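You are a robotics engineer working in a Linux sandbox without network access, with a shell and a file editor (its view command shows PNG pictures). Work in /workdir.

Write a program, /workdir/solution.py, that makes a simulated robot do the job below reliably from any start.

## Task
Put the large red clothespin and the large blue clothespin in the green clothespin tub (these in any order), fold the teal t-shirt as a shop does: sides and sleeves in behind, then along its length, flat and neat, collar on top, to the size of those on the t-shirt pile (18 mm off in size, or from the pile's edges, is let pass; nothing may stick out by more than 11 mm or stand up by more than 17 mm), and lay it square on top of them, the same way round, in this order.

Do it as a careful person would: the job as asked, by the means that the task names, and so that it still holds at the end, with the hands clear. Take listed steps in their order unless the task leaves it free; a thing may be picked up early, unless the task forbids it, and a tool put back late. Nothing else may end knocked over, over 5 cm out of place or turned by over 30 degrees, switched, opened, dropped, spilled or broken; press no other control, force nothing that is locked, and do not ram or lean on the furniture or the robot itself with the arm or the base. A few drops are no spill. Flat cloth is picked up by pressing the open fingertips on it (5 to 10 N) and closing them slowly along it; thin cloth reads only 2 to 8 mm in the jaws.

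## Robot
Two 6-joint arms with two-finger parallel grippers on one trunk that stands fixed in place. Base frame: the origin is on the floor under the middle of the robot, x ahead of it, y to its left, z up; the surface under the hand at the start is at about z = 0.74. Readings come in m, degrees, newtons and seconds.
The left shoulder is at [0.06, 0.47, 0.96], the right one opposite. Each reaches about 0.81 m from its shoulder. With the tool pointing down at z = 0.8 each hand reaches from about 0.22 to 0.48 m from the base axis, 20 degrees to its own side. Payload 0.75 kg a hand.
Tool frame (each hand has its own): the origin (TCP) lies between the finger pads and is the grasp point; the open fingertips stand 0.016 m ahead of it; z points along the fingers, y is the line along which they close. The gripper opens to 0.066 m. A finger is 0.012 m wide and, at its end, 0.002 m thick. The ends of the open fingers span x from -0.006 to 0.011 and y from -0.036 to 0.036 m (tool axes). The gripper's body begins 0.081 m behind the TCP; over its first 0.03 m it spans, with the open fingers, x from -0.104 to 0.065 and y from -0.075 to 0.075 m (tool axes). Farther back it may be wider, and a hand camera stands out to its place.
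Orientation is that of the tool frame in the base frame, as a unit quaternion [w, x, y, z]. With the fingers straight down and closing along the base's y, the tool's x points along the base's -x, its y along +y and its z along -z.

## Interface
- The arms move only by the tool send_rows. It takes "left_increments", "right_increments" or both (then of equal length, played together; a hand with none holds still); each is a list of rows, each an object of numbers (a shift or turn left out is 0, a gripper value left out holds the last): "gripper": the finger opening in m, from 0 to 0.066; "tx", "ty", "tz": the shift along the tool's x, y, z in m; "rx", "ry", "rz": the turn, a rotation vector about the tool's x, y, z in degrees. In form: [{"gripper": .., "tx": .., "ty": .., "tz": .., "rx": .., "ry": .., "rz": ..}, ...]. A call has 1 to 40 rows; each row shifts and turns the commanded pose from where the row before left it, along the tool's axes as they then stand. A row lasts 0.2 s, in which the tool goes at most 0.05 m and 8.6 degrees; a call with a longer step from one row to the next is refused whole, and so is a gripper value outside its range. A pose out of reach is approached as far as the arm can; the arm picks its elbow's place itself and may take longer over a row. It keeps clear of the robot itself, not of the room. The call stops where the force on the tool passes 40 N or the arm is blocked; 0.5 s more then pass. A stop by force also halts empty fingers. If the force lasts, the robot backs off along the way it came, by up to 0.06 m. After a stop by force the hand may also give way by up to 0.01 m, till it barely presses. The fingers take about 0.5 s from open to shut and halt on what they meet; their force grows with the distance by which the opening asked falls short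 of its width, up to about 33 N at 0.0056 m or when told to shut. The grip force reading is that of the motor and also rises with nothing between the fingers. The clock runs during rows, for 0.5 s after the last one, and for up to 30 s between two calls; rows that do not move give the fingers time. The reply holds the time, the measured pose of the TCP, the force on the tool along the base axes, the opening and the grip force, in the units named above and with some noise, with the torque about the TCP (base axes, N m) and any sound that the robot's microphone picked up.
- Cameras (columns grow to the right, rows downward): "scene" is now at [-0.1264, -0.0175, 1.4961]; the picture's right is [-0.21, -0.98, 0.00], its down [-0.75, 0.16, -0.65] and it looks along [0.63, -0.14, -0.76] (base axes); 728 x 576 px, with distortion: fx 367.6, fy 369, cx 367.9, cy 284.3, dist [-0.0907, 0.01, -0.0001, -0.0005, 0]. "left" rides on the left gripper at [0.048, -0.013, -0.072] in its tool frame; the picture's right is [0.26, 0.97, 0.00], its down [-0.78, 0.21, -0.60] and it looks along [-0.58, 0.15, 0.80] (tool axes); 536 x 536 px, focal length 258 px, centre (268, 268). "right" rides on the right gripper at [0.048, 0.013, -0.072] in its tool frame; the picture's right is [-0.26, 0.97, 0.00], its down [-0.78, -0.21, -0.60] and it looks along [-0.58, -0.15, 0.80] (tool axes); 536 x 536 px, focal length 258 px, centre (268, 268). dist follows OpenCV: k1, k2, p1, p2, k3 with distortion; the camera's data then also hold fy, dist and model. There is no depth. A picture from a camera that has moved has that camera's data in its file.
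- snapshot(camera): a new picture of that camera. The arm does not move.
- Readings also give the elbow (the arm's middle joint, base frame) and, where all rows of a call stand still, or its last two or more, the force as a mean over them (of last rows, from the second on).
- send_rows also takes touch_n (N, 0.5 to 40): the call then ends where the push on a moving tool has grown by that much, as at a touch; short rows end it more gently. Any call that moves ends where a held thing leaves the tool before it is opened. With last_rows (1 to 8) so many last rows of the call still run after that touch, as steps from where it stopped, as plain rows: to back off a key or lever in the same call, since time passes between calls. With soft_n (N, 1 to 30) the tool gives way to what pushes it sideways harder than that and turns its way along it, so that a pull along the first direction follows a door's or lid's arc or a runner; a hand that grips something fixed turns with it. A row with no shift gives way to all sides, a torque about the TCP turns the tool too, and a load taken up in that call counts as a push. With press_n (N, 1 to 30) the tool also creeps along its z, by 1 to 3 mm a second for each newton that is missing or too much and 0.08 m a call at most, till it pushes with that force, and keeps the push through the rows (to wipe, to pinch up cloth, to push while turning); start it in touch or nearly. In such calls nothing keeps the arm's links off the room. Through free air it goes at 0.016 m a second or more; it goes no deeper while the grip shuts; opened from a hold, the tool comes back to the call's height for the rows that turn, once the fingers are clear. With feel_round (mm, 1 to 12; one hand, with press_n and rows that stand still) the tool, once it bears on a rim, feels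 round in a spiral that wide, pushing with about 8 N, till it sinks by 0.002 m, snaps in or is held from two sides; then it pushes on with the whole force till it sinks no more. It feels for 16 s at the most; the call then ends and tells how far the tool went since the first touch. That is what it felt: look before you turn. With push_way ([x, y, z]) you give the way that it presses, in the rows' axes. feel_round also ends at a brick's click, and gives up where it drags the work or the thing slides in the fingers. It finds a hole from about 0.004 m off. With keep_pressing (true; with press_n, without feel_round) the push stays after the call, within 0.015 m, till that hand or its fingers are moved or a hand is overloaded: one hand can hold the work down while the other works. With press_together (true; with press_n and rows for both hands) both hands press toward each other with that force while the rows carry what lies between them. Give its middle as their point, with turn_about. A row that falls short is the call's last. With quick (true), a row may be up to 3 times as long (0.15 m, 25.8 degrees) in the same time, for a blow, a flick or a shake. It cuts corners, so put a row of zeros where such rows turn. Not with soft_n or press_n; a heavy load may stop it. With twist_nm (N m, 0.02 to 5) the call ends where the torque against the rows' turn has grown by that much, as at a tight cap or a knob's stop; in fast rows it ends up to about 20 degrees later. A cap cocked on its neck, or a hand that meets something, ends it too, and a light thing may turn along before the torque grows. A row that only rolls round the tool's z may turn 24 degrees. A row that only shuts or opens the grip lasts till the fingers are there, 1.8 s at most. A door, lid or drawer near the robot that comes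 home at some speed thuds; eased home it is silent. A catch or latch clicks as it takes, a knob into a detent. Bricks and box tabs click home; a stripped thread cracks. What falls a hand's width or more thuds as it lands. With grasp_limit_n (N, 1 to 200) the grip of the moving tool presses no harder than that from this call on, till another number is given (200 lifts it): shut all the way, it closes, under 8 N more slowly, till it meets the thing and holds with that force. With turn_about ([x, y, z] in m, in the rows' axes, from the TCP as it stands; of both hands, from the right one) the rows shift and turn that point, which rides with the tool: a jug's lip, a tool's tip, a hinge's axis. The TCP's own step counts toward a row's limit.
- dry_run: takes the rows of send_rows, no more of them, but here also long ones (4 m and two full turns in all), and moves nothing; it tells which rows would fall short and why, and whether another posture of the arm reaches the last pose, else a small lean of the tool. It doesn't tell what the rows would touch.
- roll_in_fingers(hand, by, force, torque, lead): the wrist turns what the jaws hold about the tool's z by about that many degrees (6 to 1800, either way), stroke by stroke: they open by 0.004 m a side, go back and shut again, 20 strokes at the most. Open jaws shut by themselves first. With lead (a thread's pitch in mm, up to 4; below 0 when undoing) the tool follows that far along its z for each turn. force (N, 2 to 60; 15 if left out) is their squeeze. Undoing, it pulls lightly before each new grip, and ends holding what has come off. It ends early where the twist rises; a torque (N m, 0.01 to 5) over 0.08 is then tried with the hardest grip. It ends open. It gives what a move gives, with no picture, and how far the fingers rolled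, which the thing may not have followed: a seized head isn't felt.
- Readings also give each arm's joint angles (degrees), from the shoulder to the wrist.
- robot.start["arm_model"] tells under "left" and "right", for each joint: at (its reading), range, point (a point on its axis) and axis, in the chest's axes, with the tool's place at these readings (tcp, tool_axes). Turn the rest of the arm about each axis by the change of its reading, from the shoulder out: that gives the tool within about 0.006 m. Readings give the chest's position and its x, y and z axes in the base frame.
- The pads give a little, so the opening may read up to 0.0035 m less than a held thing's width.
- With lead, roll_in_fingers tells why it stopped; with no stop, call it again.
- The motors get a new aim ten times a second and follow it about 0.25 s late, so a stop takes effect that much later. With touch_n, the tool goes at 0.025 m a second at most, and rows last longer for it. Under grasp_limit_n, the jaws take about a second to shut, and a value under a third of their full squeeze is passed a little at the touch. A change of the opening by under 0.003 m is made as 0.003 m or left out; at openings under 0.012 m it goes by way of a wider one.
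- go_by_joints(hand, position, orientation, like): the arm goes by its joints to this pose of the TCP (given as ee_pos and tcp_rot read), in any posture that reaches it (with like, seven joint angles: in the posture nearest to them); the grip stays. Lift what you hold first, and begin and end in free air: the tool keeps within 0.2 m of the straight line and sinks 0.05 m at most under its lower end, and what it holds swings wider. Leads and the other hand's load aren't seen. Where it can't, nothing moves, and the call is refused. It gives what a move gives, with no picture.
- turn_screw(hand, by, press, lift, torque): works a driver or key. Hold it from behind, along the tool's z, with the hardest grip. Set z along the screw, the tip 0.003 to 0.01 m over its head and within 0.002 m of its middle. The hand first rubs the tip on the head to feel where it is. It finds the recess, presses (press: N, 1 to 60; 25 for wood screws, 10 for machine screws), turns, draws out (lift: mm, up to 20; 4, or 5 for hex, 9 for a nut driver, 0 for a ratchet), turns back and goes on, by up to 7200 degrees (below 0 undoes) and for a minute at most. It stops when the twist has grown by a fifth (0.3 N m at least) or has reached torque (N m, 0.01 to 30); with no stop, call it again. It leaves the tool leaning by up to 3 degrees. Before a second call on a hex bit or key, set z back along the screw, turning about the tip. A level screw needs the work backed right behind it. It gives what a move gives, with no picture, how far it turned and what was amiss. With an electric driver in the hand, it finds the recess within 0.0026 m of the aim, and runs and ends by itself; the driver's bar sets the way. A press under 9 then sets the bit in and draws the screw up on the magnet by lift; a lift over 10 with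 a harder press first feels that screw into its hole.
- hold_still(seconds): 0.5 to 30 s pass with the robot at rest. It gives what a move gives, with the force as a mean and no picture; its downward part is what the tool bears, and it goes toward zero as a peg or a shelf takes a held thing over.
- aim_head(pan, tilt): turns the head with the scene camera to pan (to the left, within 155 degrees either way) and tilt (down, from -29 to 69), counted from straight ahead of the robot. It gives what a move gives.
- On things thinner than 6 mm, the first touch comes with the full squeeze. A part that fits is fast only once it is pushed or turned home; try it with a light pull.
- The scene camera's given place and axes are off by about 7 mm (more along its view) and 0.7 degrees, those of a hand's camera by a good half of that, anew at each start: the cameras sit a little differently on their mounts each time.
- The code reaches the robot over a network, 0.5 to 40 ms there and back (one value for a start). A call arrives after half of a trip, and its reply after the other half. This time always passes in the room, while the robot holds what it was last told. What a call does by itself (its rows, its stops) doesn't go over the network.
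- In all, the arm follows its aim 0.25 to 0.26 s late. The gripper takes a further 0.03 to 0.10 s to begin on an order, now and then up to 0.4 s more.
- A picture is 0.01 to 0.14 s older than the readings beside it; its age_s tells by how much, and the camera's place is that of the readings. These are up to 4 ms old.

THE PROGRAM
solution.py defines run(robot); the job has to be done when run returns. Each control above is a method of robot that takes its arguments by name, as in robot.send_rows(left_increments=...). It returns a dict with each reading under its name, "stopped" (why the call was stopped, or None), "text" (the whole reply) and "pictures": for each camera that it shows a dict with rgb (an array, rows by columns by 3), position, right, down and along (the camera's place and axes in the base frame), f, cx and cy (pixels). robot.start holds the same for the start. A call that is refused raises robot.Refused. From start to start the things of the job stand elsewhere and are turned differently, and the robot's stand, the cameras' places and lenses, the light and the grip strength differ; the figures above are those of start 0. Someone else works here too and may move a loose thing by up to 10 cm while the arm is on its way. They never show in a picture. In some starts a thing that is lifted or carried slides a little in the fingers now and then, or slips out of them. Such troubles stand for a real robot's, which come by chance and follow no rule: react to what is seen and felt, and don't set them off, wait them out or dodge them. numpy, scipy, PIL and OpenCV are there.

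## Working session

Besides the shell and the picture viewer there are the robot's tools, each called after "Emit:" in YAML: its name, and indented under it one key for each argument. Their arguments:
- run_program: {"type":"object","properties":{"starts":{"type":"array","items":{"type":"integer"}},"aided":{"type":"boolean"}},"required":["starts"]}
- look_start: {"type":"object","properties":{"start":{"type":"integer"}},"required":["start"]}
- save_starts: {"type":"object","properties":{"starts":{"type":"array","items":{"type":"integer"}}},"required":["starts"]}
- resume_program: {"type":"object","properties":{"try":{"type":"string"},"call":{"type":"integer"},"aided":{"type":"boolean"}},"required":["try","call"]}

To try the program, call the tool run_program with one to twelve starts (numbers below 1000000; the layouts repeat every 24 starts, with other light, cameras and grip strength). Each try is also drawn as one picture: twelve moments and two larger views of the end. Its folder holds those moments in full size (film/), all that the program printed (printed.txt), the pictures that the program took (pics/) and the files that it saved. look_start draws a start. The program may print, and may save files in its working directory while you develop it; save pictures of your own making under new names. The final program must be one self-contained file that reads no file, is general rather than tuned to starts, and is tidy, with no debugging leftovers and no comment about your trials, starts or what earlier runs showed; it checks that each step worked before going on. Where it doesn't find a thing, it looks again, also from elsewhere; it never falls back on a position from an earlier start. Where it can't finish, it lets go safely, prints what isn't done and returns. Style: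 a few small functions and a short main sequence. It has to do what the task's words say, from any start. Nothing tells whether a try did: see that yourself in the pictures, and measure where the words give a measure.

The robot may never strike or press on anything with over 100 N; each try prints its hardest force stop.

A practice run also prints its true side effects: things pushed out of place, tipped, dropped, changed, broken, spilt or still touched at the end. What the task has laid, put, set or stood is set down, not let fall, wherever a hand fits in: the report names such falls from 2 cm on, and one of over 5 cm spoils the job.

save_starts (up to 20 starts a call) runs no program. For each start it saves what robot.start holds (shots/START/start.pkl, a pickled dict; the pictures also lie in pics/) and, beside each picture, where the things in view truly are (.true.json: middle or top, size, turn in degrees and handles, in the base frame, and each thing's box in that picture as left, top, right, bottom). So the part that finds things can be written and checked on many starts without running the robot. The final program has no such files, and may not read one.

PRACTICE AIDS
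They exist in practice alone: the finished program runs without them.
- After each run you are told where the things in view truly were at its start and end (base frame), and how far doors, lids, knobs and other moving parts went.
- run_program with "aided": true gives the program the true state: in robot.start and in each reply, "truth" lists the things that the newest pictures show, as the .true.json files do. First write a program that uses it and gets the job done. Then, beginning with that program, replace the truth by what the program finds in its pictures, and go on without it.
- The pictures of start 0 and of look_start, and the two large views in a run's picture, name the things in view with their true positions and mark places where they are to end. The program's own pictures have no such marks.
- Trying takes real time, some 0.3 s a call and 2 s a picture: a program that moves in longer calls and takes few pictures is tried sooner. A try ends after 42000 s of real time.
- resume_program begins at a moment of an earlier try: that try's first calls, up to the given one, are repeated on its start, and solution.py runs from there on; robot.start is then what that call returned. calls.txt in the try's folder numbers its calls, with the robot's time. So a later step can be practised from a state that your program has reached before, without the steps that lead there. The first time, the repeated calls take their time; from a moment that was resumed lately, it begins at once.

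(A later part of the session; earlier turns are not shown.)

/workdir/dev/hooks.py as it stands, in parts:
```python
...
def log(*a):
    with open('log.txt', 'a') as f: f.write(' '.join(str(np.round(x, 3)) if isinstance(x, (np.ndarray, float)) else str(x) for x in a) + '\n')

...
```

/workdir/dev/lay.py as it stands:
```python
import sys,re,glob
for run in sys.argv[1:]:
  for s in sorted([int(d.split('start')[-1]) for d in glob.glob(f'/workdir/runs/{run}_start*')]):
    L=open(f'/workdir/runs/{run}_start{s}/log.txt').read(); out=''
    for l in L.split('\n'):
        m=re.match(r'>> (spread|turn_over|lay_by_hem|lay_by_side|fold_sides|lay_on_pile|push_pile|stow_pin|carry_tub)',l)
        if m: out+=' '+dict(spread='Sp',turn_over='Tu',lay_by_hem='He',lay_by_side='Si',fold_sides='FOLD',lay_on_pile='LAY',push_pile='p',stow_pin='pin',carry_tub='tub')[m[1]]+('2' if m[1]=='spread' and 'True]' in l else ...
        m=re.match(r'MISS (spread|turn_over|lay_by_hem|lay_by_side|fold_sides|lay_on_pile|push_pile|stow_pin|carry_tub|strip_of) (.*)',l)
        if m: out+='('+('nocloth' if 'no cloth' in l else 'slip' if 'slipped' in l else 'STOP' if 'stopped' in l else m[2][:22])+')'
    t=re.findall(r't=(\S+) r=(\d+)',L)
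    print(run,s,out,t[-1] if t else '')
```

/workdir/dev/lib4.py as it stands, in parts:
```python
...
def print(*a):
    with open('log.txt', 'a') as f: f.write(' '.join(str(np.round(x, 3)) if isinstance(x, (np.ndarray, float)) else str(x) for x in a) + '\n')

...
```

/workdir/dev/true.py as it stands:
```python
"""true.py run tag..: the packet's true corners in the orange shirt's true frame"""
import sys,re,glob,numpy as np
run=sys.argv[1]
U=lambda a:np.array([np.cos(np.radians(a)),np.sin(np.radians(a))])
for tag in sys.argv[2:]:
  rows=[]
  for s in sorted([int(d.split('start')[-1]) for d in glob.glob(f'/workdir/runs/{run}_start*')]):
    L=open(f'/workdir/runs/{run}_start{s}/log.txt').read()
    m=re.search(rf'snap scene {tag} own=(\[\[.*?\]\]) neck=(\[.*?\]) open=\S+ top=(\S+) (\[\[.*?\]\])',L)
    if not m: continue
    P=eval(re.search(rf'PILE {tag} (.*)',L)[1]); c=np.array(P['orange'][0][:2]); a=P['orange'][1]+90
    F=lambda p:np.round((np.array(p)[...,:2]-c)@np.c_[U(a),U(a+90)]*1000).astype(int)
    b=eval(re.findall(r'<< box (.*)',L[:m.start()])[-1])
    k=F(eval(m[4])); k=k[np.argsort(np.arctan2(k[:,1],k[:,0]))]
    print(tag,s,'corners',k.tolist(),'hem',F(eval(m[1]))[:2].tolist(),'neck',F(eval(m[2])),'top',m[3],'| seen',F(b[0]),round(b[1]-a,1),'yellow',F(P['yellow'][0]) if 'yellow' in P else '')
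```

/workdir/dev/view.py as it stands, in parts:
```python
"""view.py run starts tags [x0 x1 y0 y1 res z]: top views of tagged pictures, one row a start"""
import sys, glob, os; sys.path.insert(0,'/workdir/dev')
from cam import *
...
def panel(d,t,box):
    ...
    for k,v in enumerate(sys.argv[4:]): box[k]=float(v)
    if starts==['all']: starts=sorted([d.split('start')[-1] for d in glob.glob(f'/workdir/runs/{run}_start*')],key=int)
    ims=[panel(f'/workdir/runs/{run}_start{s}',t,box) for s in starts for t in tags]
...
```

Emit:
run_program:
  starts: [2,8,9,11,12,13,14,18,19,20,21,22]
  aided: true

```text
start 2: the program ran to its end; ended at 330 s after 145 calls; force stops 0; side effects: none; picture: runs/027_start2/film.png
truly, at the start (base frame, m): large red clothespin middle [0.337, 0.084, 0.748], turned -100.0 degrees; peg tub top [0.615, 0.159, 0.744], turned -80.0 degrees; large blue clothespin middle [0.461, 0.142, 0.748], turned -122.0 degrees; teal t-shirt middle [0.473, -0.277, 0.768], its own corners (two of the hem, then the upper outer ends) [[0.466, -0.319, 0.743], [0.411, -0.292, 0.741], [0.523, -0.143, 0.741], [0.498, -0.361, 0.745]], the middle of its top edge [0.518, -0.337, 0.742], 22% lying open; green clothespin tub middle [0.615, 0.159, 0.76], turned -80.0 degrees
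truly, at the end (base frame, m): large red clothespin middle [0.594, 0.153, 0.752], turned -68.0 degrees; peg tub top [0.601, 0.171, 0.744], turned -74.0 degrees; large blue clothespin middle [0.623, 0.162, 0.752], turned -70.0 degrees; teal t-shirt middle [0.471, -0.68, 0.793], its own corners (two of the hem, then the upper outer ends) [[0.596, -0.636, 0.789], [0.617, -0.682, 0.787], [0.479, -0.662, 0.796], [0.534, -0.692, 0.794]], the middle of its top edge [0.576, -0.673, 0.805], 28% lying open; folded orange t-shirt middle [0.478, -0.668, 0.771], turned -79.0 degrees; folded yellow t-shirt middle [0.491, -0.661, 0.75], turned -79.0 degrees; red shop towel middle [0.673, 0.626, 0.758], its own corners [[0.629, 0.635, 0.741], [0.593, 0.568, 0.755], [0.711, 0.477, 0.742], [0.691, 0.753, 0.741]], 33% lying open

start 8: the program ran to its end; ended at 314 s after 138 calls; force stops 0; side effects: none; picture: runs/027_start8/film.png
truly, at the start (base frame, m): large red clothespin middle [0.302, 0.129, 0.748], turned 104.0 degrees; peg tub top [0.541, 0.194, 0.744], turned -76.0 degrees; large blue clothespin middle [0.419, 0.132, 0.748], turned -59.0 degrees; teal t-shirt middle [0.525, -0.199, 0.768], its own corners (two of the hem, then the upper outer ends) [[0.531, -0.242, 0.743], [0.47, -0.232, 0.741], [0.534, -0.057, 0.741], [0.574, -0.272, 0.745]], the middle of its top edge [0.586, -0.243, 0.742], 22% lying open; green clothespin tub middle [0.541, 0.194, 0.76], turned -76.0 degrees
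truly, at the end (base frame, m): large red clothespin middle [0.525, 0.183, 0.752], turned 99.0 degrees; peg tub top [0.541, 0.186, 0.744], turned -79.0 degrees; large blue clothespin middle [0.557, 0.189, 0.752], turned -80.0 degrees; teal t-shirt middle [0.458, -0.614, 0.793], its own corners (two of the hem, then the upper outer ends) [[0.579, -0.612, 0.787], [0.585, -0.676, 0.785], [0.5, -0.649, 0.79], [0.494, -0.63, 0.798]], the middle of its top edge [0.569, -0.641, 0.793], 28% lying open; folded orange t-shirt middle [0.465, -0.605, 0.771], turned -102.0 degrees; folded yellow t-shirt middle [0.473, -0.615, 0.75], turned -102.0 degrees; red shop towel middle [0.673, 0.626, 0.758], its own corners [[0.629, 0.635, 0.741], [0.593, 0.568, 0.755], [0.711, 0.477, 0.742], [0.691, 0.753, 0.741]], 33% lying open

start 9: the program ran to its end; ended at 328 s after 138 calls; force stops 0; side effects: none; picture: runs/027_start9/film.png
truly, at the start (base frame, m): large red clothespin middle [0.278, 0.006, 0.748], turned -94.0 degrees; peg tub top [0.449, 0.037, 0.744], turned -39.0 degrees; large blue clothespin middle [0.309, 0.103, 0.748], turned -128.0 degrees; teal t-shirt middle [0.43, -0.231, 0.768], its own corners (two of the hem, then the upper outer ends) [[0.433, -0.274, 0.743], [0.372, -0.26, 0.741], [0.448, -0.09, 0.741], [0.473, -0.308, 0.745]], the middle of its top edge [0.487, -0.28, 0.742], 22% lying open; green clothespin tub middle [0.449, 0.037, 0.76], turned -39.0 degrees
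truly, at the end (base frame, m): large red clothespin middle [0.443, 0.027, 0.752], turned -33.0 degrees; peg tub top [0.449, 0.04, 0.744], turned -33.0 degrees; large blue clothespin middle [0.456, 0.05, 0.752], turned -31.0 degrees; teal t-shirt middle [0.369, -0.657, 0.793], its own corners (two of the hem, then the upper outer ends) [[0.501, -0.631, 0.801], [0.498, -0.734, 0.783], [0.399, -0.685, 0.787], [0.4, -0.715, 0.796]], the middle of its top edge [0.474, -0.694, 0.795], 27% lying open; folded orange t-shirt middle [0.375, -0.657, 0.771], turned -102.0 degrees; folded yellow t-shirt middle [0.385, -0.668, 0.75], turned -103.0 degrees; red shop towel middle [0.573, 0.626, 0.758], its own corners [[0.529, 0.635, 0.741], [0.493, 0.568, 0.755], [0.611, 0.477, 0.742], [0.591, 0.753, 0.741]], 33% lying open

start 11: the program ran to its end; ended at 306 s after 130 calls; force stops 0; side effects: none; picture: runs/027_start11/film.png
truly, at the start (base frame, m): large red clothespin middle [0.256, 0.036, 0.748], turned -63.0 degrees; peg tub top [0.522, 0.044, 0.744], turned -114.0 degrees; large blue clothespin middle [0.375, 0.152, 0.748], turned -128.0 degrees; teal t-shirt middle [0.32, -0.222, 0.768], its own corners (two of the hem, then the upper outer ends) [[0.329, -0.264, 0.743], [0.267, -0.259, 0.741], [0.318, -0.08, 0.741], [0.373, -0.292, 0.745]], the middle of its top edge [0.384, -0.262, 0.742], 22% lying open; green clothespin tub middle [0.522, 0.044, 0.76], turned -114.0 degrees
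truly, at the end (base frame, m): large red clothespin middle [0.502, 0.058, 0.752], turned -122.0 degrees; peg tub top [0.517, 0.044, 0.744], turned -120.0 degrees; large blue clothespin middle [0.537, 0.042, 0.752], turned -122.0 degrees; teal t-shirt middle [0.43, -0.611, 0.792], its own corners (two of the hem, then the upper outer ends) [[0.541, -0.534, 0.798], [0.588, -0.659, 0.771], [0.482, -0.602, 0.79], [0.471, -0.614, 0.805]], the middle of its top edge [0.524, -0.589, 0.794], 28% lying open; folded orange t-shirt middle [0.441, -0.606, 0.771], turned -86.0 degrees; folded yellow t-shirt middle [0.454, -0.6, 0.75], turned -86.0 degrees; red shop towel middle [0.573, 0.627, 0.758], its own corners [[0.529, 0.635, 0.741], [0.493, 0.568, 0.755], [0.611, 0.478, 0.742], [0.59, 0.754, 0.741]], 33% lying open

start 12: the program ran to its end; ended at 279 s after 129 calls; force stops 0; side effects: none; picture: runs/027_start12/film.png
truly, at the start (base frame, m): large red clothespin middle [0.276, 0.227, 0.748], turned -65.0 degrees; peg tub top [0.604, 0.17, 0.744], turned -71.0 degrees; large blue clothespin middle [0.475, 0.315, 0.748], turned -68.0 degrees; teal t-shirt middle [0.474, -0.005, 0.768], its own corners (two of the hem, then the upper outer ends) [[0.487, -0.046, 0.743], [0.425, -0.047, 0.741], [0.457, 0.137, 0.741], [0.534, -0.069, 0.745]], the middle of its top edge [0.541, -0.037, 0.742], 22% lying open; green clothespin tub middle [0.604, 0.17, 0.76], turned -71.0 degrees
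truly, at the end (base frame, m): large red clothespin middle [0.593, 0.166, 0.752], turned -67.0 degrees; peg tub top [0.606, 0.175, 0.744], turned -69.0 degrees; large blue clothespin middle [0.624, 0.177, 0.752], turned -70.0 degrees; teal t-shirt middle [0.408, -0.469, 0.792], its own corners (two of the hem, then the upper outer ends) [[0.527, -0.384, 0.789], [0.541, -0.515, 0.792], [0.444, -0.453, 0.786], [0.47, -0.479, 0.79]], the middle of its top edge [0.514, -0.499, 0.802], 29% lying open; folded orange t-shirt middle [0.408, -0.46, 0.771], turned -82.0 degrees; folded yellow t-shirt middle [0.422, -0.455, 0.75], turned -82.0 degrees

start 13: the program ran to its end; ended at 261 s after 118 calls; force stops 0; side effects: none; picture: runs/027_start13/film.png
truly, at the start (base frame, m): large red clothespin middle [0.28, 0.212, 0.748], turned 21.0 degrees; peg tub top [0.545, 0.276, 0.744], turned -82.0 degrees; large blue clothespin middle [0.433, 0.366, 0.748], turned -117.0 degrees; teal t-shirt middle [0.456, -0.052, 0.768], its own corners (two of the hem, then the upper outer ends) [[0.463, -0.095, 0.743], [0.402, -0.086, 0.741], [0.463, 0.09, 0.741], [0.506, -0.125, 0.745]], the middle of its top edge [0.518, -0.095, 0.742], 22% lying open; green clothespin tub middle [0.545, 0.276, 0.76], turned -82.0 degrees; folded orange t-shirt middle [0.413, -0.352, 0.771], turned -119.0 degrees; folded yellow t-shirt middle [0.423, -0.349, 0.75], turned -122.0 degrees
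truly, at the end (base frame, m): large red clothespin middle [0.538, 0.289, 0.752], turned -79.0 degrees; peg tub top [0.557, 0.284, 0.744], turned -78.0 degrees; large blue clothespin middle [0.571, 0.287, 0.752], turned 106.0 degrees; teal t-shirt middle [0.388, -0.337, 0.793], its own corners (two of the hem, then the upper outer ends) [[0.492, -0.378, 0.796], [0.45, -0.467, 0.792], [0.418, -0.397, 0.799], [0.4, -0.392, 0.8]], the middle of its top edge [0.487, -0.384, 0.798], 29% lying open; folded orange t-shirt middle [0.391, -0.34, 0.771], turned -126.0 degrees; folded yellow t-shirt middle [0.404, -0.338, 0.75], turned -126.0 degrees; green clothespin tub middle [0.557, 0.284, 0.76], turned -78.0 degrees

start 14: the program ran to its end; ended at 265 s after 122 calls; force stops 0; side effects: none; picture: runs/027_start14/film.png
truly, at the start (base frame, m): large red clothespin middle [0.257, 0.2, 0.748], turned -89.0 degrees; peg tub top [0.592, 0.271, 0.744], turned -51.0 degrees; large blue clothespin middle [0.337, 0.189, 0.748], turned -130.0 degrees; teal t-shirt middle [0.475, -0.059, 0.768], its own corners (two of the hem, then the upper outer ends) [[0.478, -0.102, 0.743], [0.418, -0.089, 0.741], [0.491, 0.082, 0.741], [0.519, -0.136, 0.745]], the middle of its top edge [0.533, -0.107, 0.742], 22% lying open; green clothespin tub middle [0.592, 0.271, 0.76], turned -51.0 degrees; folded orange t-shirt middle [0.453, -0.384, 0.771], turned -64.0 degrees; folded yellow t-shirt middle [0.46, -0.376, 0.75], turned -66.0 degrees
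truly, at the end (base frame, m): large red clothespin middle [0.601, 0.263, 0.752], turned -35.0 degrees; peg tub top [0.597, 0.281, 0.744], turned -40.0 degrees; large blue clothespin middle [0.623, 0.288, 0.752], turned -35.0 degrees; teal t-shirt middle [0.448, -0.392, 0.792], its own corners (two of the hem, then the upper outer ends) [[0.555, -0.316, 0.794], [0.599, -0.401, 0.79], [0.49, -0.376, 0.797], [0.502, -0.403, 0.799]], the middle of its top edge [0.555, -0.371, 0.799], 29% lying open; folded orange t-shirt middle [0.455, -0.384, 0.771], turned -69.0 degrees; folded yellow t-shirt middle [0.466, -0.379, 0.75], turned -71.0 degrees; green clothespin tub middle [0.597, 0.281, 0.76], turned -40.0 degrees

start 18: the program ran to its end; ended at 387 s after 173 calls; force stops 0; side effects: none; picture: runs/027_start18/film.png
truly, at the start (base frame, m): large red clothespin middle [0.262, 0.069, 0.748], turned -87.0 degrees; peg tub top [0.461, 0.0, 0.744], turned -110.0 degrees; large blue clothespin middle [0.329, 0.073, 0.748], turned -135.0 degrees; teal t-shirt middle [0.411, -0.387, 0.768], its own corners (two of the hem, then the upper outer ends) [[0.424, -0.428, 0.743], [0.362, -0.429, 0.741], [0.395, -0.245, 0.741], [0.471, -0.451, 0.745]], the middle of its top edge [0.478, -0.42, 0.742], 22% lying open; green clothespin tub middle [0.461, 0.0, 0.76], turned -110.0 degrees; folded orange t-shirt middle [0.373, -0.708, 0.771], turned -117.0 degrees; folded yellow t-shirt middle [0.383, -0.704, 0.75], turned -120.0 degrees
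truly, at the end (base frame, m): large red clothespin middle [0.432, 0.002, 0.752], turned -103.0 degrees; peg tub top [0.462, -0.005, 0.744], turned -109.0 degrees; large blue clothespin middle [0.449, -0.007, 0.752], turned -99.0 degrees; teal t-shirt middle [0.367, -0.702, 0.792], its own corners (two of the hem, then the upper outer ends) [[0.506, -0.701, 0.793], [0.444, -0.847, 0.77], [0.404, -0.736, 0.787], [0.406, -0.729, 0.804]], the middle of its top edge [0.454, -0.753, 0.788], 30% lying open; folded orange t-shirt middle [0.37, -0.701, 0.771], turned -119.0 degrees; folded yellow t-shirt middle [0.381, -0.701, 0.75], turned -120.0 degrees; red shop towel middle [0.573, 0.526, 0.758], its own corners [[0.529, 0.535, 0.741], [0.493, 0.468, 0.755], [0.611, 0.377, 0.742], [0.591, 0.653, 0.741]], 33% lying open

start 19: the program ran to its end; ended at 332 s after 146 calls; force stops 0; side effects: none; picture: runs/027_start19/film.png
truly, at the start (base frame, m): large red clothespin middle [0.452, 0.007, 0.748], turned 63.0 degrees; peg tub top [0.631, 0.127, 0.744], turned -70.0 degrees; large blue clothespin middle [0.51, 0.204, 0.748], turned -94.0 degrees; teal t-shirt middle [0.446, -0.228, 0.768], its own corners (two of the hem, then the upper outer ends) [[0.441, -0.271, 0.743], [0.384, -0.246, 0.741], [0.491, -0.093, 0.741], [0.474, -0.312, 0.745]], the middle of its top edge [0.494, -0.286, 0.742], 22% lying open; green clothespin tub middle [0.631, 0.127, 0.76], turned -70.0 degrees
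truly, at the end (base frame, m): large red clothespin middle [0.63, 0.116, 0.752], turned 126.0 degrees; peg tub top [0.63, 0.129, 0.744], turned -72.0 degrees; large blue clothespin middle [0.668, 0.123, 0.752], turned -71.0 degrees; teal t-shirt middle [0.478, -0.674, 0.792], its own corners (two of the hem, then the upper outer ends) [[0.61, -0.62, 0.787], [0.581, -0.732, 0.796], [0.536, -0.664, 0.786], [0.533, -0.694, 0.794]], the middle of its top edge [0.596, -0.683, 0.788], 29% lying open; folded orange t-shirt middle [0.49, -0.67, 0.771], turned -87.0 degrees; folded yellow t-shirt middle [0.501, -0.668, 0.75], turned -87.0 degrees; red shop towel middle [0.673, 0.626, 0.758], its own corners [[0.629, 0.635, 0.741], [0.593, 0.568, 0.755], [0.713, 0.477, 0.743], [0.691, 0.753, 0.741]], 33% lying open

start 20: the program ran to its end; ended at 843 s after 382 calls; force stops 0; side effects: none; picture: runs/027_start20/film.png
truly, at the start (base frame, m): large red clothespin middle [0.285, 0.12, 0.748], turned -59.0 degrees; peg tub top [0.571, 0.119, 0.744], turned -115.0 degrees; large blue clothespin middle [0.381, 0.124, 0.748], turned -80.0 degrees; teal t-shirt middle [0.467, -0.245, 0.768], its own corners (two of the hem, then the upper outer ends) [[0.464, -0.289, 0.743], [0.406, -0.266, 0.741], [0.504, -0.108, 0.741], [0.499, -0.327, 0.745]], the middle of its top edge [0.517, -0.301, 0.742], 22% lying open; green clothespin tub middle [0.571, 0.119, 0.76], turned -115.0 degrees
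truly, at the end (base frame, m): large red clothespin middle [0.563, 0.124, 0.752], turned -114.0 degrees; peg tub top [0.573, 0.119, 0.744], turned -114.0 degrees; large blue clothespin middle [0.594, 0.115, 0.752], turned -112.0 degrees; teal t-shirt middle [0.416, -0.574, 0.794], its own corners (two of the hem, then the upper outer ends) [[0.551, -0.594, 0.787], [0.522, -0.691, 0.796], [0.415, -0.56, 0.786], [0.461, -0.602, 0.789]], the middle of its top edge [0.502, -0.64, 0.802], 29% lying open; folded orange t-shirt middle [0.437, -0.576, 0.771], turned -120.0 degrees; folded yellow t-shirt middle [0.447, -0.576, 0.75], turned -122.0 degrees; red shop towel middle [0.623, 0.676, 0.758], its own corners [[0.579, 0.685, 0.741], [0.543, 0.618, 0.755], [0.661, 0.527, 0.742], [0.641, 0.803, 0.741]], 33% lying open

start 21: the program ran to its end; ended at 333 s after 150 calls; force stops 0; side effects: none; picture: runs/027_start21/film.png
truly, at the start (base frame, m): large red clothespin middle [0.396, 0.128, 0.748], turned 42.0 degrees; peg tub top [0.639, 0.137, 0.744], turned -83.0 degrees; large blue clothespin middle [0.454, 0.251, 0.748], turned -148.0 degrees; teal t-shirt middle [0.517, -0.209, 0.768], its own corners (two of the hem, then the upper outer ends) [[0.53, -0.25, 0.743], [0.468, -0.25, 0.741], [0.503, -0.067, 0.741], [0.577, -0.274, 0.745]], the middle of its top edge [0.585, -0.242, 0.742], 22% lying open
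truly, at the end (base frame, m): large red clothespin middle [0.612, 0.126, 0.752], turned 95.0 degrees; peg tub top [0.622, 0.132, 0.744], turned -86.0 degrees; large blue clothespin middle [0.641, 0.117, 0.752], turned 105.0 degrees; teal t-shirt middle [0.598, -0.493, 0.794], its own corners (two of the hem, then the upper outer ends) [[0.711, -0.472, 0.787], [0.71, -0.575, 0.799], [0.643, -0.494, 0.786], [0.665, -0.522, 0.796]], the middle of its top edge [0.705, -0.53, 0.789], 27% lying open; folded orange t-shirt middle [0.611, -0.5, 0.771], turned -98.0 degrees; folded yellow t-shirt middle [0.615, -0.507, 0.75], turned -97.0 degrees

start 22: the program ran to its end; ended at 337 s after 140 calls; force stops 0; side effects: none; picture: runs/027_start22/film.png
truly, at the start (base frame, m): large red clothespin middle [0.352, 0.091, 0.748], turned 68.0 degrees; peg tub top [0.577, 0.123, 0.744], turned -116.0 degrees; large blue clothespin middle [0.413, 0.048, 0.748], turned -93.0 degrees; teal t-shirt middle [0.437, -0.235, 0.768], its own corners (two of the hem, then the upper outer ends) [[0.447, -0.277, 0.743], [0.385, -0.273, 0.741], [0.432, -0.093, 0.741], [0.492, -0.304, 0.745]], the middle of its top edge [0.502, -0.273, 0.742], 22% lying open; green clothespin tub middle [0.577, 0.123, 0.76], turned -116.0 degrees
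truly, at the end (base frame, m): large red clothespin middle [0.564, 0.138, 0.752], turned 68.0 degrees; peg tub top [0.577, 0.124, 0.744], turned -116.0 degrees; large blue clothespin middle [0.591, 0.126, 0.752], turned -118.0 degrees; teal t-shirt middle [0.428, -0.621, 0.792], its own corners (two of the hem, then the upper outer ends) [[0.548, -0.553, 0.793], [0.551, -0.706, 0.791], [0.497, -0.595, 0.789], [0.473, -0.635, 0.791]], the middle of its top edge [0.54, -0.623, 0.789], 28% lying open; folded orange t-shirt middle [0.442, -0.629, 0.771], turned -92.0 degrees; folded yellow t-shirt middle [0.451, -0.628, 0.75], turned -93.0 degrees; red shop towel middle [0.673, 0.627, 0.758], its own corners [[0.629, 0.635, 0.741], [0.593, 0.568, 0.755], [0.711, 0.478, 0.742], [0.69, 0.754, 0.741]], 33% lying open
```

```bash
cd /workdir && python3 dev/lay.py 027; python3 dev/true.py 027 end1; grep -h "tips_aside" runs/027_start*/log.txt | awk '{printf "%s ", $3} NR%2==0{printf "| "}'; echo; for s in 2 8 9 11 12 13 14 18 19 20 21 22; do echo $s $(grep "edges lay_on_pile\|PACKET end1" runs/027_start$s/log.txt | sed 's/edges lay_on_pile//'); done; COLS=6 RES=0.00105 python3 dev/pk.py 027 all end1
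```

```text
027 2  pin pin tub Sp He Si- FOLD p p p LAY p p p tub ('330.2', '3228')
027 8  pin pin tub Sp He Si- FOLD p p LAY p p tub ('313.8', '3194')
027 9  pin pin tub Sp He Si- FOLD p p p LAY p p p tub ('327.5', '3095')
027 11  pin pin tub Sp He Si- FOLD p p LAY p p tub ('305.8', '3037')
027 12  pin pin tub Sp He Si- FOLD p p LAY p p tub ('278.9', '2556')
027 13  pin pin tub Sp He Si- FOLD p LAY p tub ('261.1', '2486')
027 14  pin pin tub Sp He Si- FOLD p LAY p tub ('265.2', '2699')
027 18  pin pin tub(the tub is not where i) tub Sp He Si- FOLD p p p LAY p p p tub ('387.3', '3306')
027 19  pin pin tub Sp He Si- FOLD p p p LAY p p p tub ('331.8', '3297')
027 20  pin pin tub Sp He Si-(slip) Sp Tu He Si- Si Si Si Sp Tu Si(the hands would meet) Si(STOP) Si(STOP) Si(the hands would meet) Si(the hands would meet) Si(STOP) Si(STOP) Si(STOP) Sp Tu He Si- Si Sp Tu Tu Tu Si FOLD p p LAY p p tub ('842.9', '7008')
027 21  pin pin tub Sp He Si- Si Si FOLD p p LAY p p tub ('332.7', '3173')
027 22  pin pin tub Sp He Si- FOLD p p LAY p p p p p tub ('337.0', '3161')
end1 2 corners [[-117, -108], [131, -69], [127, 62], [-109, 84]] hem [[122, 7], [132, -41]] neck [ 95 -25] top 0.817 | seen [3 3] 0.1 yellow [12  1]
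end1 8 corners [[-107, -106], [128, -78], [85, 104], [-119, 82]] hem [[113, 14], [131, -48]] neck [109 -16] top 0.814 | seen [2 1] 0.9 yellow [11  2]
end1 9 corners [[-109, -94], [134, -80], [111, 103], [-113, 94]] hem [[117, 51], [136, -50]] neck [104 -16] top 0.811 | seen [4 0] 1.2 yellow [11 -1]
end1 11 corners [[-90, -121], [140, -83], [93, 107], [-140, 68]] hem [[104, 65], [143, -63]] neck [84 10] top 0.815 | seen [3 3] 0.6 yellow [11 -2]
end1 12 corners [[-121, -94], [102, -103], [124, 97], [-95, 90]] hem [[129, 57], [122, -74]] neck [ 99 -54] top 0.813 | seen [ 9 -2] 0.6 yellow [10 -4]
end1 13 corners [[-113, -90], [117, -97], [84, 117], [-125, 97]] hem [[103, 30], [123, -65]] neck [103  24] top 0.81 | seen [-9 -2] 0.4 yellow [12  4]
end1 14 corners [[-123, -86], [125, -84], [123, 91], [-107, 101]] hem [[118, 27], [127, -67]] neck [ 97 -24] top 0.811 | seen [-4  1] 0.0 yellow [10 -2]
end1 18 corners [[-107, -98], [131, -105], [117, 114], [-110, 97]] hem [[120, 65], [135, -95]] neck [99 -6] top 0.816 | seen [2 2] -0.1 yellow [13 -1]
end1 19 corners [[-138, -76], [68, -128], [123, 79], [-100, 109]] hem [[123, 42], [87, -68]] neck [105 -20] top 0.811 | seen [-2 -5] -0.3 yellow [10  0]
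end1 20 corners [[-118, -111], [131, -66], [108, 88], [-122, 94]] hem [[108, 39], [130, -57]] neck [ 87 -24] top 0.824 | seen [-2 -7] 0.2 yellow [12  0]
end1 21 corners [[-126, -78], [108, -82], [82, 124], [-121, 94]] hem [[96, 41], [108, -62]] neck [ 97 -18] top 0.813 | seen [-4 -4] -0.1 yellow [9 2]
end1 22 corners [[-123, -83], [99, -111], [99, 114], [-122, 100]] hem [[102, 76], [111, -74]] neck [97  9] top 0.823 | seen [-3  4] -0.1 yellow [ 9 -2]
0.012 -0.005 | 0.006 -0.003 | 0.005 -0.014 | -0.011 -0.002 | -0.002 0.0 | 0.001 -0.004 | -0.002 -0.002 | 0.006 -0.006 | 0.008 -0.003 | 0.012 -0.015 | -0.007 0.006 | 0.001 0.003 | 
2 [[-85, 119], [-82, 118]] [[-95, 109], [-90, 112]] [[-100, 105], [-95, 108]] PACKET end1 R [-112 -114 -109 -108 -97] L [ 86 83 92 101 87] near [-107 -116 -121 -120 -116] far [ 85 127 116 123 102]
8 [[-81, 109], [-81, 109]] [[-89, 107], [-87, 110]] [[-103, 103], [-101, 106]] PACKET end1 R [-106 -111 -112 -109 -102] L [ 86 87 97 103 102] near [-114 -117 -121 -115 -110] far [111 114 106 115 114]
9 [[-94, 98], [-91, 100]] PACKET end1 R [-101 -101 -97 -98 -93] L [ 98 96 102 102 100] near [-113 -116 -118 -113 -108] far [115 120 112 126 114]
11 [[-79, 126], [-75, 127]] [[-93, 99], [-88, 102]] PACKET end1 R [ -97 -114 -107 -100 -94] L [ 82 92 116 116 109] near [-140 -139 -131 -113 -104] far [104 92 108 122 114]
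12 [[-99, 103], [-97, 109]] PACKET end1 R [ -99 -102 -101 -99 -101] L [ 89 100 99 100 104] near [-100 -105 -123 -126 -124] far [121 122 113 114 112]
13 [[-107, 121], [-112, 118]] PACKET end1 R [ -90 -96 -101 -106 -113] L [103 104 115 123 114] near [-125 -127 -125 -119 -113] far [119 114 103 121 112]
14 [[-102, 105], [-97, 104]] PACKET end1 R [ -93 -107 -105 -103 -91] L [105 105 106 103 102] near [-113 -117 -125 -125 -122] far [122 118 111 120 109]
18 [[-121, 116], [-125, 119]] PACKET end1 R [ -95 -107 -113 -121 -121] L [ 97 99 109 115 120] near [-109 -111 -112 -108 -104] far [120 119 117 111 114]
19 [[-112, 89], [-110, 85]] [[-108, 107], [-107, 105]] PACKET end1 R [ -88 -101 -106 -106 -101] L [110 103 107 107 104] near [-111 -119 -138 -138 -133] far [121 117 100 101 108]
20 [[-118, 103], [-115, 100]] PACKET end1 R [-122 -120 -122 -120 -104] L [ 99 101 104 104 96] near [-134 -136 -135 -130 -126] far [115 113 115 136 108]
21 [[-97, 100], [-96, 105]] PACKET end1 R [ -89 -96 -103 -105 -90] L [ 95 100 104 124 122] near [-125 -130 -133 -130 -122] far [103 110 96 115 111]
22 [[-107, 122], [-107, 120]] PACKET end1 R [ -87 -94 -100 -111 -110] L [107 114 120 124 118] near [-125 -130 -133 -129 -123] far [105 109 95 106 105]
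```

View /tmp/m.png

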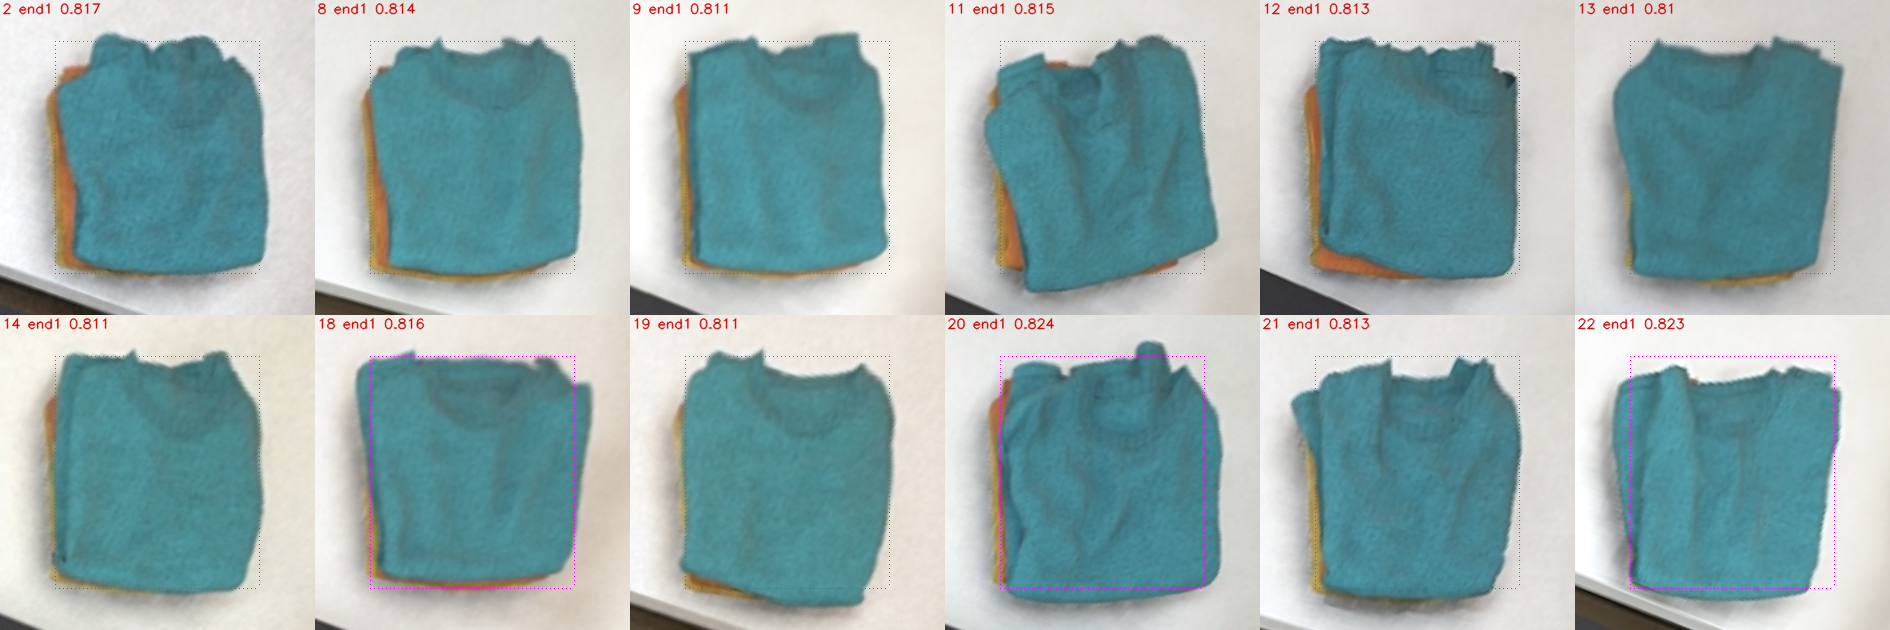

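```bash
cd /workdir && ls runs/027_start20/tag_layout* | wc -l; COLS=7 python3 dev/view.py 027 20 $(python3 -c "print(','.join(f'layout{i}' for i in range(28)))") 0.15 0.85 -0.4 0.4 0.003; grep -n "^>> lay_by\|^>> spread\|^>> turn\|MISS\|^>> pinch\|hem_angle\|front_rib\|fold_lines" runs/027_start20/log.txt | cut -c1-150 | head -150
```

```text
31
66:<< hem_angle [-30, 0.023]
67:>> spread ['S', 'pic', '[..]']
68:>> pinch ['pic', {'right': [0.51, -0.122, 0.0]}]
78:>> pinch ['pic', {'left': [0.452, 0.091, 0.0]}, {'left': -12.121}]
86:>> pinch ['pic', {'right': [0.488, -0.017, 0.0]}]
99:<< hem_angle [-177, 0.004]
100:>> lay_by_hem ['S', 'pic', '[..]', -177]
101:>> pinch ['pic', {'left': [0.55, 0.163, 0.0], 'right': [0.562, -0.158, 0.0]}]
118:<< hem_angle [-180, 0.005]
119:>> lay_by_side ['S', 'pic', '[..]', -180, -1]
120:>> pinch ['pic', {'left': [0.657, 0.149, 0.0], 'right': [0.286, 0.141, 0.0]}]
134:MISS lay_by_side the t-shirt slipped out
142:<< hem_angle [-75, 0.016]
143:>> spread ['S', 'pic', '[..]']
144:>> pinch ['pic', {'left': [0.557, 0.253, 0.0]}, {'left': -48.804}]
152:>> pinch ['pic', {'right': [0.369, -0.037, 0.0]}]
163:>> pinch ['pic', {'left': [0.404, 0.081, 0.0]}]
176:<< hem_angle [-186, 0.017]
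177:>> turn_over ['S', 'pic', '[..]']
178:>> pinch ['pic', {'left': [0.553, 0.089, 0.0], 'right': [0.299, -0.24, 0.0]}]
195:<< hem_angle [-183, 0.003]
196:>> lay_by_hem ['S', 'pic', '[..]', -183]
197:>> pinch ['pic', {'left': [0.655, 0.154, 0.0], 'right': [0.63, -0.161, 0.0]}]
214:<< hem_angle [-177, 0.005]
215:>> lay_by_side ['S', 'pic', '[..]', -177, -1]
216:>> pinch ['pic', {'left': [0.659, 0.154, 0.0], 'right': [0.288, 0.15, 0.0]}]
235:<< hem_angle [-87, 0.005]
236:<< fold_lines [[0.413, 0.222, 0.0], -86.656, [0.451, -0.262, 0.0]]
237:<< front_rib 0.018
238:>> lay_by_side ['S', 'pic', '[..]', -86.656, 1]
239:>> pinch ['pic', {'left': [0.57, 0.215, 0.0], 'right': [0.583, -0.21, 0.0]}]
256:<< hem_angle [-93, 0.006]
257:<< fold_lines [[0.418, 0.224, 0.0], -91.839, [0.379, -0.263, 0.0]]
258:<< front_rib 0.043
259:>> lay_by_side ['S', 'pic', '[..]', -91.839, 1]
260:>> pinch ['pic', {'left': [0.573, 0.196, 0.0], 'right': [0.549, -0.21, 0.0]}]
277:<< hem_angle [-90, 0.007]
278:<< fold_lines [[0.395, 0.229, 0.0], -84.959, [0.427, -0.257, 0.0]]
279:<< front_rib 0.033
280:>> lay_by_side ['S', 'pic', '[..]', -84.959, 1]
281:>> pinch ['pic', {'left': [0.554, 0.209, 0.0], 'right': [0.578, -0.194, 0.0]}]
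298:<< hem_angle [-84, 0.009]
299:<< fold_lines [[0.398, 0.232, 0.0], -91.601, [0.398, -0.252, 0.0]]
300:<< front_rib 0.03
301:>> spread ['S', 'pic', '[..]']
302:>> pinch ['pic', {'left': [0.526, 0.219, 0.0]}, {'left': -41.511}]
310:>> pinch ['pic', {'right': [0.422, -0.082, 0.0]}]
321:>> pinch ['pic', {'left': [0.386, 0.09, 0.0]}]
334:<< hem_angle [-225, 0.014]
335:>> turn_over ['S', 'pic', '[..]']
336:>> pinch ['pic', {'left': [0.295, 0.253, 0.0], 'right': [0.549, 0.005, 0.0]}]
353:<< hem_angle [-84, 0.007]
354:<< fold_lines [[0.375, 0.23, 0.0], -64.538, None]
355:>> lay_by_side ['S', 'pic', '[..]', -64.538, 1]
356:>> pinch ['pic', {'left': [0.266, 0.172, 0.0], 'right': [0.552, 0.223, 0.0]}]
357:MISS pinch the hands would meet
358:MISS lay_by_side the hands would meet
365:<< hem_angle [-84, 0.007]
366:<< fold_lines [[0.376, 0.23, 0.0], -64.776, None]
367:>> lay_by_side ['S', 'pic', '[..]', -64.776, 1]
368:>> pinch ['pic', {'left': [0.297, -0.165, 0.0], 'right': [0.303, 0.192, 0.0]}]
375:MISS pinch stopped in row 2 (left hand): the arm was blocked (hand on the other arm); the commanded pose is now the measured one
376:MISS lay_by_side stopped in row 2 (left hand): the arm was blocked (hand on the other arm); the commanded pose is now the measured one
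383:<< hem_angle [-84, 0.007]
384:<< fold_lines [[0.376, 0.23, 0.0], -64.767, None]
385:>> lay_by_side ['S', 'pic', '[..]', -64.767, 1]
386:>> pinch ['pic', {'left': [0.297, -0.165, 0.0], 'right': [0.303, 0.192, 0.0]}]
393:MISS pinch stopped in row 2 (left hand): the arm was blocked (hand on the other arm); the commanded pose is now the measured one
394:MISS lay_by_side stopped in row 2 (left hand): the arm was blocked (hand on the other arm); the commanded pose is now the measured one
401:<< hem_angle [-84, 0.007]
402:<< fold_lines [[0.373, 0.23, 0.0], -64.015, None]
403:>> lay_by_side ['S', 'pic', '[..]', -64.015, 1]
404:>> pinch ['pic', {'left': [0.268, 0.189, 0.0], 'right': [0.582, 0.173, 0.0]}]
405:MISS pinch the hands would meet
406:MISS lay_by_side the hands would meet
419:<< hem_angle [-84, 0.007]
420:<< fold_lines [[0.374, 0.23, 0.0], -64.214, None]
421:>> lay_by_side ['S', 'pic', '[..]', -64.214, 1]
422:>> pinch ['pic', {'left': [0.268, 0.189, 0.0], 'right': [0.582, 0.172, 0.0]}]
423:MISS pinch the hands would meet
424:MISS lay_by_side the hands would meet
431:<< hem_angle [-84, 0.007]
432:<< fold_lines [[0.376, 0.23, 0.0], -64.791, None]
433:>> lay_by_side ['S', 'pic', '[..]', -64.791, 1]
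434:>> pinch ['pic', {'left': [0.297, -0.165, 0.0], 'right': [0.303, 0.192, 0.0]}]
441:MISS pinch stopped in row 2 (left hand): the arm was blocked (hand on the other arm); the commanded pose is now the measured one
442:MISS lay_by_side stopped in row 2 (left hand): the arm was blocked (hand on the other arm); the commanded pose is now the measured one
449:<< hem_angle [-84, 0.007]
450:<< fold_lines [[0.375, 0.23, 0.0], -64.562, None]
451:>> lay_by_side ['S', 'pic', '[..]', -64.562, 1]
452:>> pinch ['pic', {'left': [0.454, -0.193, 0.0], 'right': [0.286, 0.13, 0.0]}]
459:MISS pinch stopped in row 2 (left hand): the arm was blocked (hand on the other arm); the commanded pose is now the measured one
460:MISS lay_by_side stopped in row 2 (left hand): the arm was blocked (hand on the other arm); the commanded pose is now the measured one
467:<< hem_angle [-84, 0.007]
468:<< fold_lines [[0.376, 0.23, 0.0], -64.82, None]
469:>> lay_by_side ['S', 'pic', '[..]', -64.82, 1]
470:>> pinch ['pic', {'left': [0.297, -0.165, 0.0], 'right': [0.303, 0.192, 0.0]}]
477:MISS pinch stopped in row 2 (left hand): the arm was blocked (hand on the other arm); the commanded pose is now the measured one
478:MISS lay_by_side stopped in row 2 (left hand): the arm was blocked (hand on the other arm); the commanded pose is now the measured one
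485:<< hem_angle [-84, 0.007]
486:<< fold_lines [[0.375, 0.23, 0.0], -64.542, None]
487:>> spread ['S', 'pic', '[..]']
488:>> pinch ['pic', {'left': [0.54, 0.215, 0.0]}, {'left': -35.75}]
496:>> pinch ['pic', {'right': [0.382, -0.098, 0.0]}]
507:>> pinch ['pic', {'left': [0.387, 0.096, 0.0]}]
520:<< hem_angle [-192, 0.017]
521:>> turn_over ['S', 'pic', '[..]']
522:>> pinch ['pic', {'left': [0.608, 0.084, 0.0], 'right': [0.296, -0.242, 0.0]}]
539:<< hem_angle [-177, 0.006]
540:>> lay_by_hem ['S', 'pic', '[..]', -177]
541:>> pinch ['pic', {'left': [0.601, 0.158, 0.0], 'right': [0.627, -0.131, 0.0]}]
558:<< hem_angle [-180, 0.006]
559:>> lay_by_side ['S', 'pic', '[..]', -180, -1]
560:>> pinch ['pic', {'left': [0.701, 0.087, 0.0], 'right': [0.603, 0.177, 0.0]}]
581:<< hem_angle [-84, 0.007]
582:<< fold_lines [[0.353, 0.231, 0.0], -70.239, None]
583:>> lay_by_side ['S', 'pic', '[..]', -70.239, 1]
584:>> pinch ['pic', {'left': [0.257, 0.182, 0.0], 'right': [0.524, 0.223, 0.0]}]
601:<< hem_angle [0, 0.012]
602:>> spread ['S', 'pic', '[..]']
603:>> pinch ['pic', {'left': [0.302, 0.161, 0.0]}, {'left': 15.059}]
611:>> pinch ['pic', {'right': [0.414, -0.1, 0.0]}]
622:>> pinch ['pic', {'left': [0.473, 0.089, 0.0]}]
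635:<< hem_angle [-111, 0.015]
636:>> turn_over ['S', 'pic', '[..]']
637:>> pinch ['pic', {'left': [0.543, 0.081, 0.0], 'right': [0.313, -0.244, 0.0]}]
654:<< hem_angle [-87, 0.012]
655:>> turn_over ['S', 'pic', '[..]']
656:>> pinch ['pic', {'left': [0.563, 0.173, 0.0], 'right': [0.269, -0.199, 0.0]}]
673:<< hem_angle [-123, 0.013]
674:>> turn_over ['S', 'pic', '[..]']
675:>> pinch ['pic', {'left': [0.541, 0.048, 0.0], 'right': [0.312, -0.247, 0.0]}]
692:<< hem_angle [-81, 0.003]
693:<< fold_lines [[0.422, 0.227, 0.0], -82.864, None]
694:>> lay_by_side ['S', 'pic', '[..]', -82.864, 1]
695:>> pinch ['pic', {'left': [0.58, 0.227, 0.0], 'right': [0.618, -0.166, 0.0]}]
712:<< hem_angle [-93, 0.007]
713:<< fold_lines [[0.405, 0.213, 0.0], -92.416, [0.36, -0.263, 0.0]]
714:<< front_rib 0.089
716:<< hem_angle [-93, 0.007]
717:<< fold_lines [[0.405, 0.213, 0.0], -92.416, [0.36, -0.263, 0.0]]
718:>> pinch ['pic', {'left': [0.495, 0.192, 0.0], 'right': [0.464, -0.237, 0.0]}, {'left': -92.416, 'right': 87.584}, 0.003]
```

View /tmp/m.png

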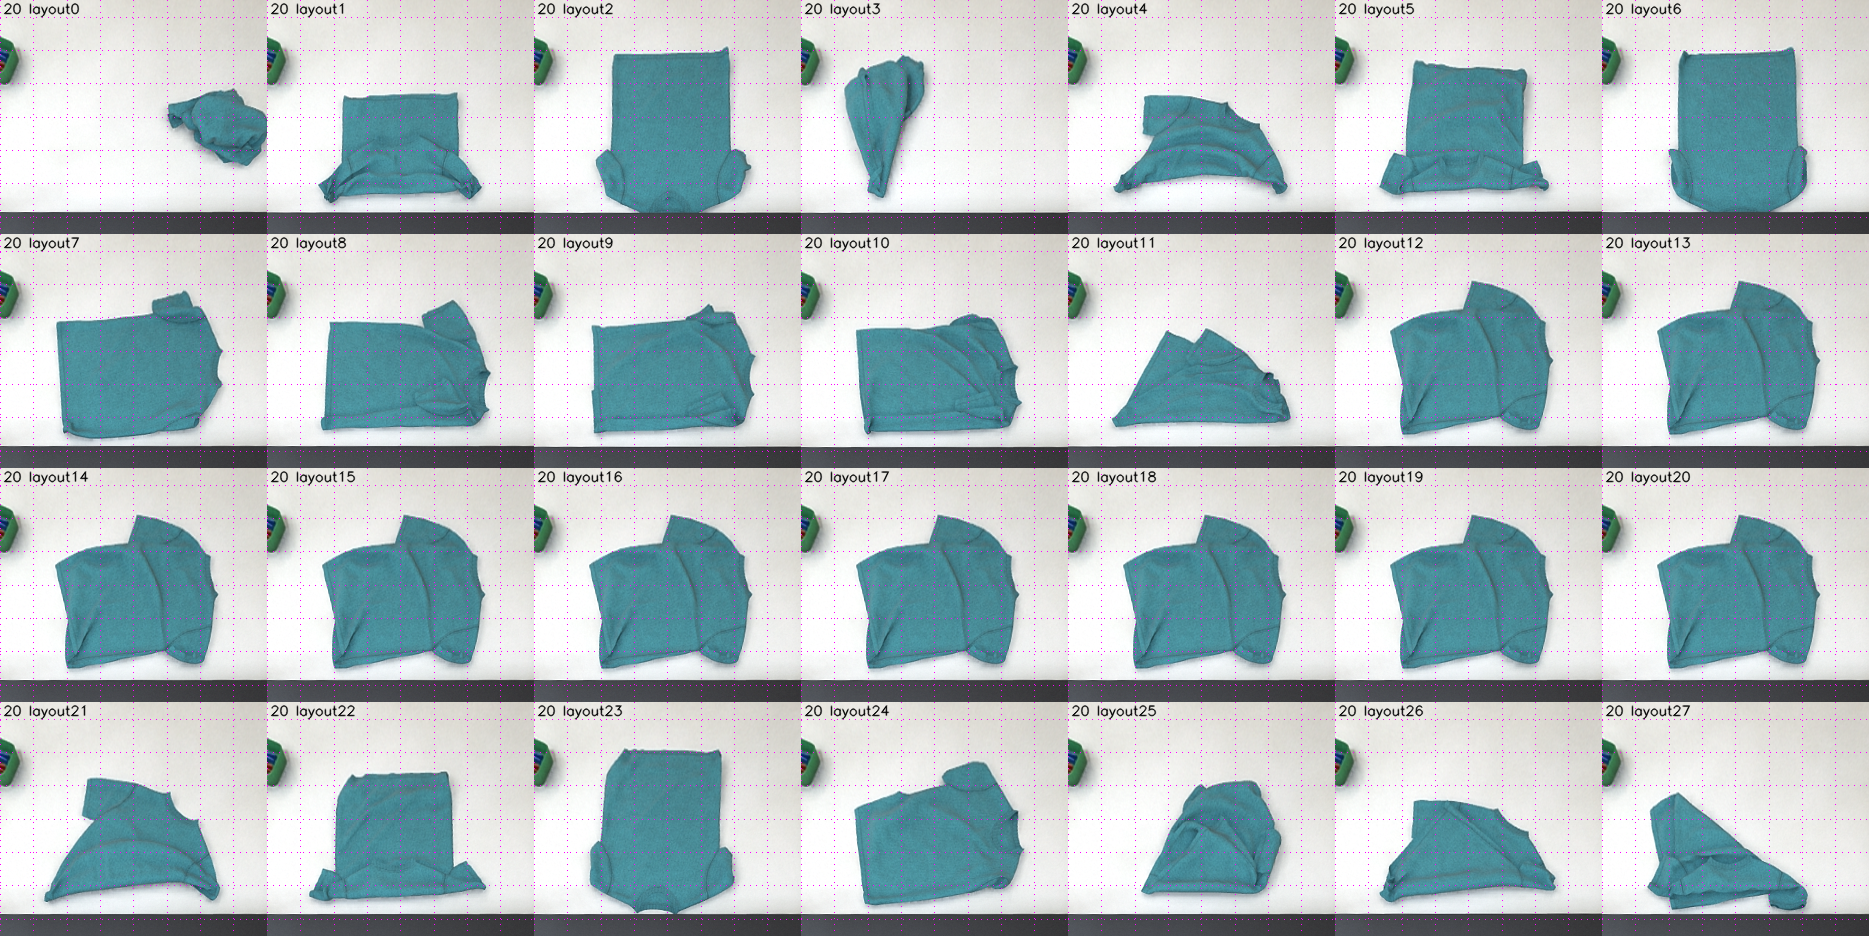

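```bash
cd /workdir && cat > /tmp/q2.py <<'EOF'
import sys,glob,re; sys.path[:0]=['/workdir','/workdir/dev']
import numpy as np, cv2
from view import *
ims=[]
for run in ('023','024','025','026','027'):
  for d in sorted(glob.glob(f'runs/{run}_start*')):
    L=open(d+'/log.txt').read()
    for m in re.finditer(r'>> lay_by_side .*, 1\]\n',L):
        a=re.findall(r'snap scene (layout\d+)',L[:m.start()])[-1]; n=re.search(r'snap scene (layout\d+)',L[m.end():])
        if not n or 'MISS' in L[m.end():m.end()+n.start()]: continue
        pts=eval(re.search(r'>> pinch (.*)',L[m.end():])[1])[1]
        box=[0.2,0.75,-0.33,0.3,0.003,0.745]
        A=panel(d,a,box).copy(); B=panel(d,n[1],box)
        for p in pts.values(): cv2.circle(A,(int((0.3-p[1])/0.003),int((0.75-p[0])/0.003)),3,(0,0,255),-1)
        cv2.putText(A,run,(150,13),0,0.45,(0,0,200),1); ims.append(np.hstack([A,B]))
print(len(ims))
while len(ims)%4: ims.append(ims[0]*0)
cv2.imwrite('/tmp/m.png',np.vstack([np.hstack(ims[k:k+4]) for k in range(0,len(ims),4)]))
EOF
python3 /tmp/q2.py; for d in runs/025_start* runs/026_start* runs/027_start*; do python3 - $d <<'EOF'
import sys,re,numpy as np
L=open(sys.argv[1]+'/log.txt').read()
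print(sys.argv[1][5:],[round(float(np.linalg.norm(np.subtract(*eval(re.search(r'<< pinch (.*)',L[m.end():])[1]).values()))),3) for m in list(re.finditer('>> fold_sides',L))[:3] if len(eval(re.search(r'<< pinch (.*)',L[m.end():])[1]))==2],end='; ')
EOF
done
```

```text
36
025_start0 [0.446]; 025_start1 [0.437]; 025_start10 [0.434]; 025_start15 [0.444]; 025_start16 [0.436]; 025_start17 [0.426]; 025_start23 [0.436]; 025_start3 [0.421]; 025_start4 [0.442]; 025_start5 [0.443]; 025_start6 [0.431]; 025_start7 [0.434]; 026_start0 [0.442]; 026_start1 [0.438, 0.435]; 026_start10 [0.433]; 026_start15 [0.444, 0.438]; 026_start16 [0.431, 0.43]; 026_start17 [0.42]; 026_start23 [0.435, 0.427]; 026_start3 [0.426]; 026_start4 [0.44]; 026_start5 [0.428, 0.439]; 026_start6 [0.431]; 026_start7 [0.425]; 027_start11 [0.442]; 027_start12 [0.431]; 027_start13 [0.449]; 027_start14 [0.439]; 027_start18 [0.43]; 027_start19 [0.436]; 027_start2 [0.429]; 027_start20 [0.437]; 027_start21 [0.437]; 027_start22 [0.44]; 027_start8 [0.432]; 027_start9 [0.426]; 
```

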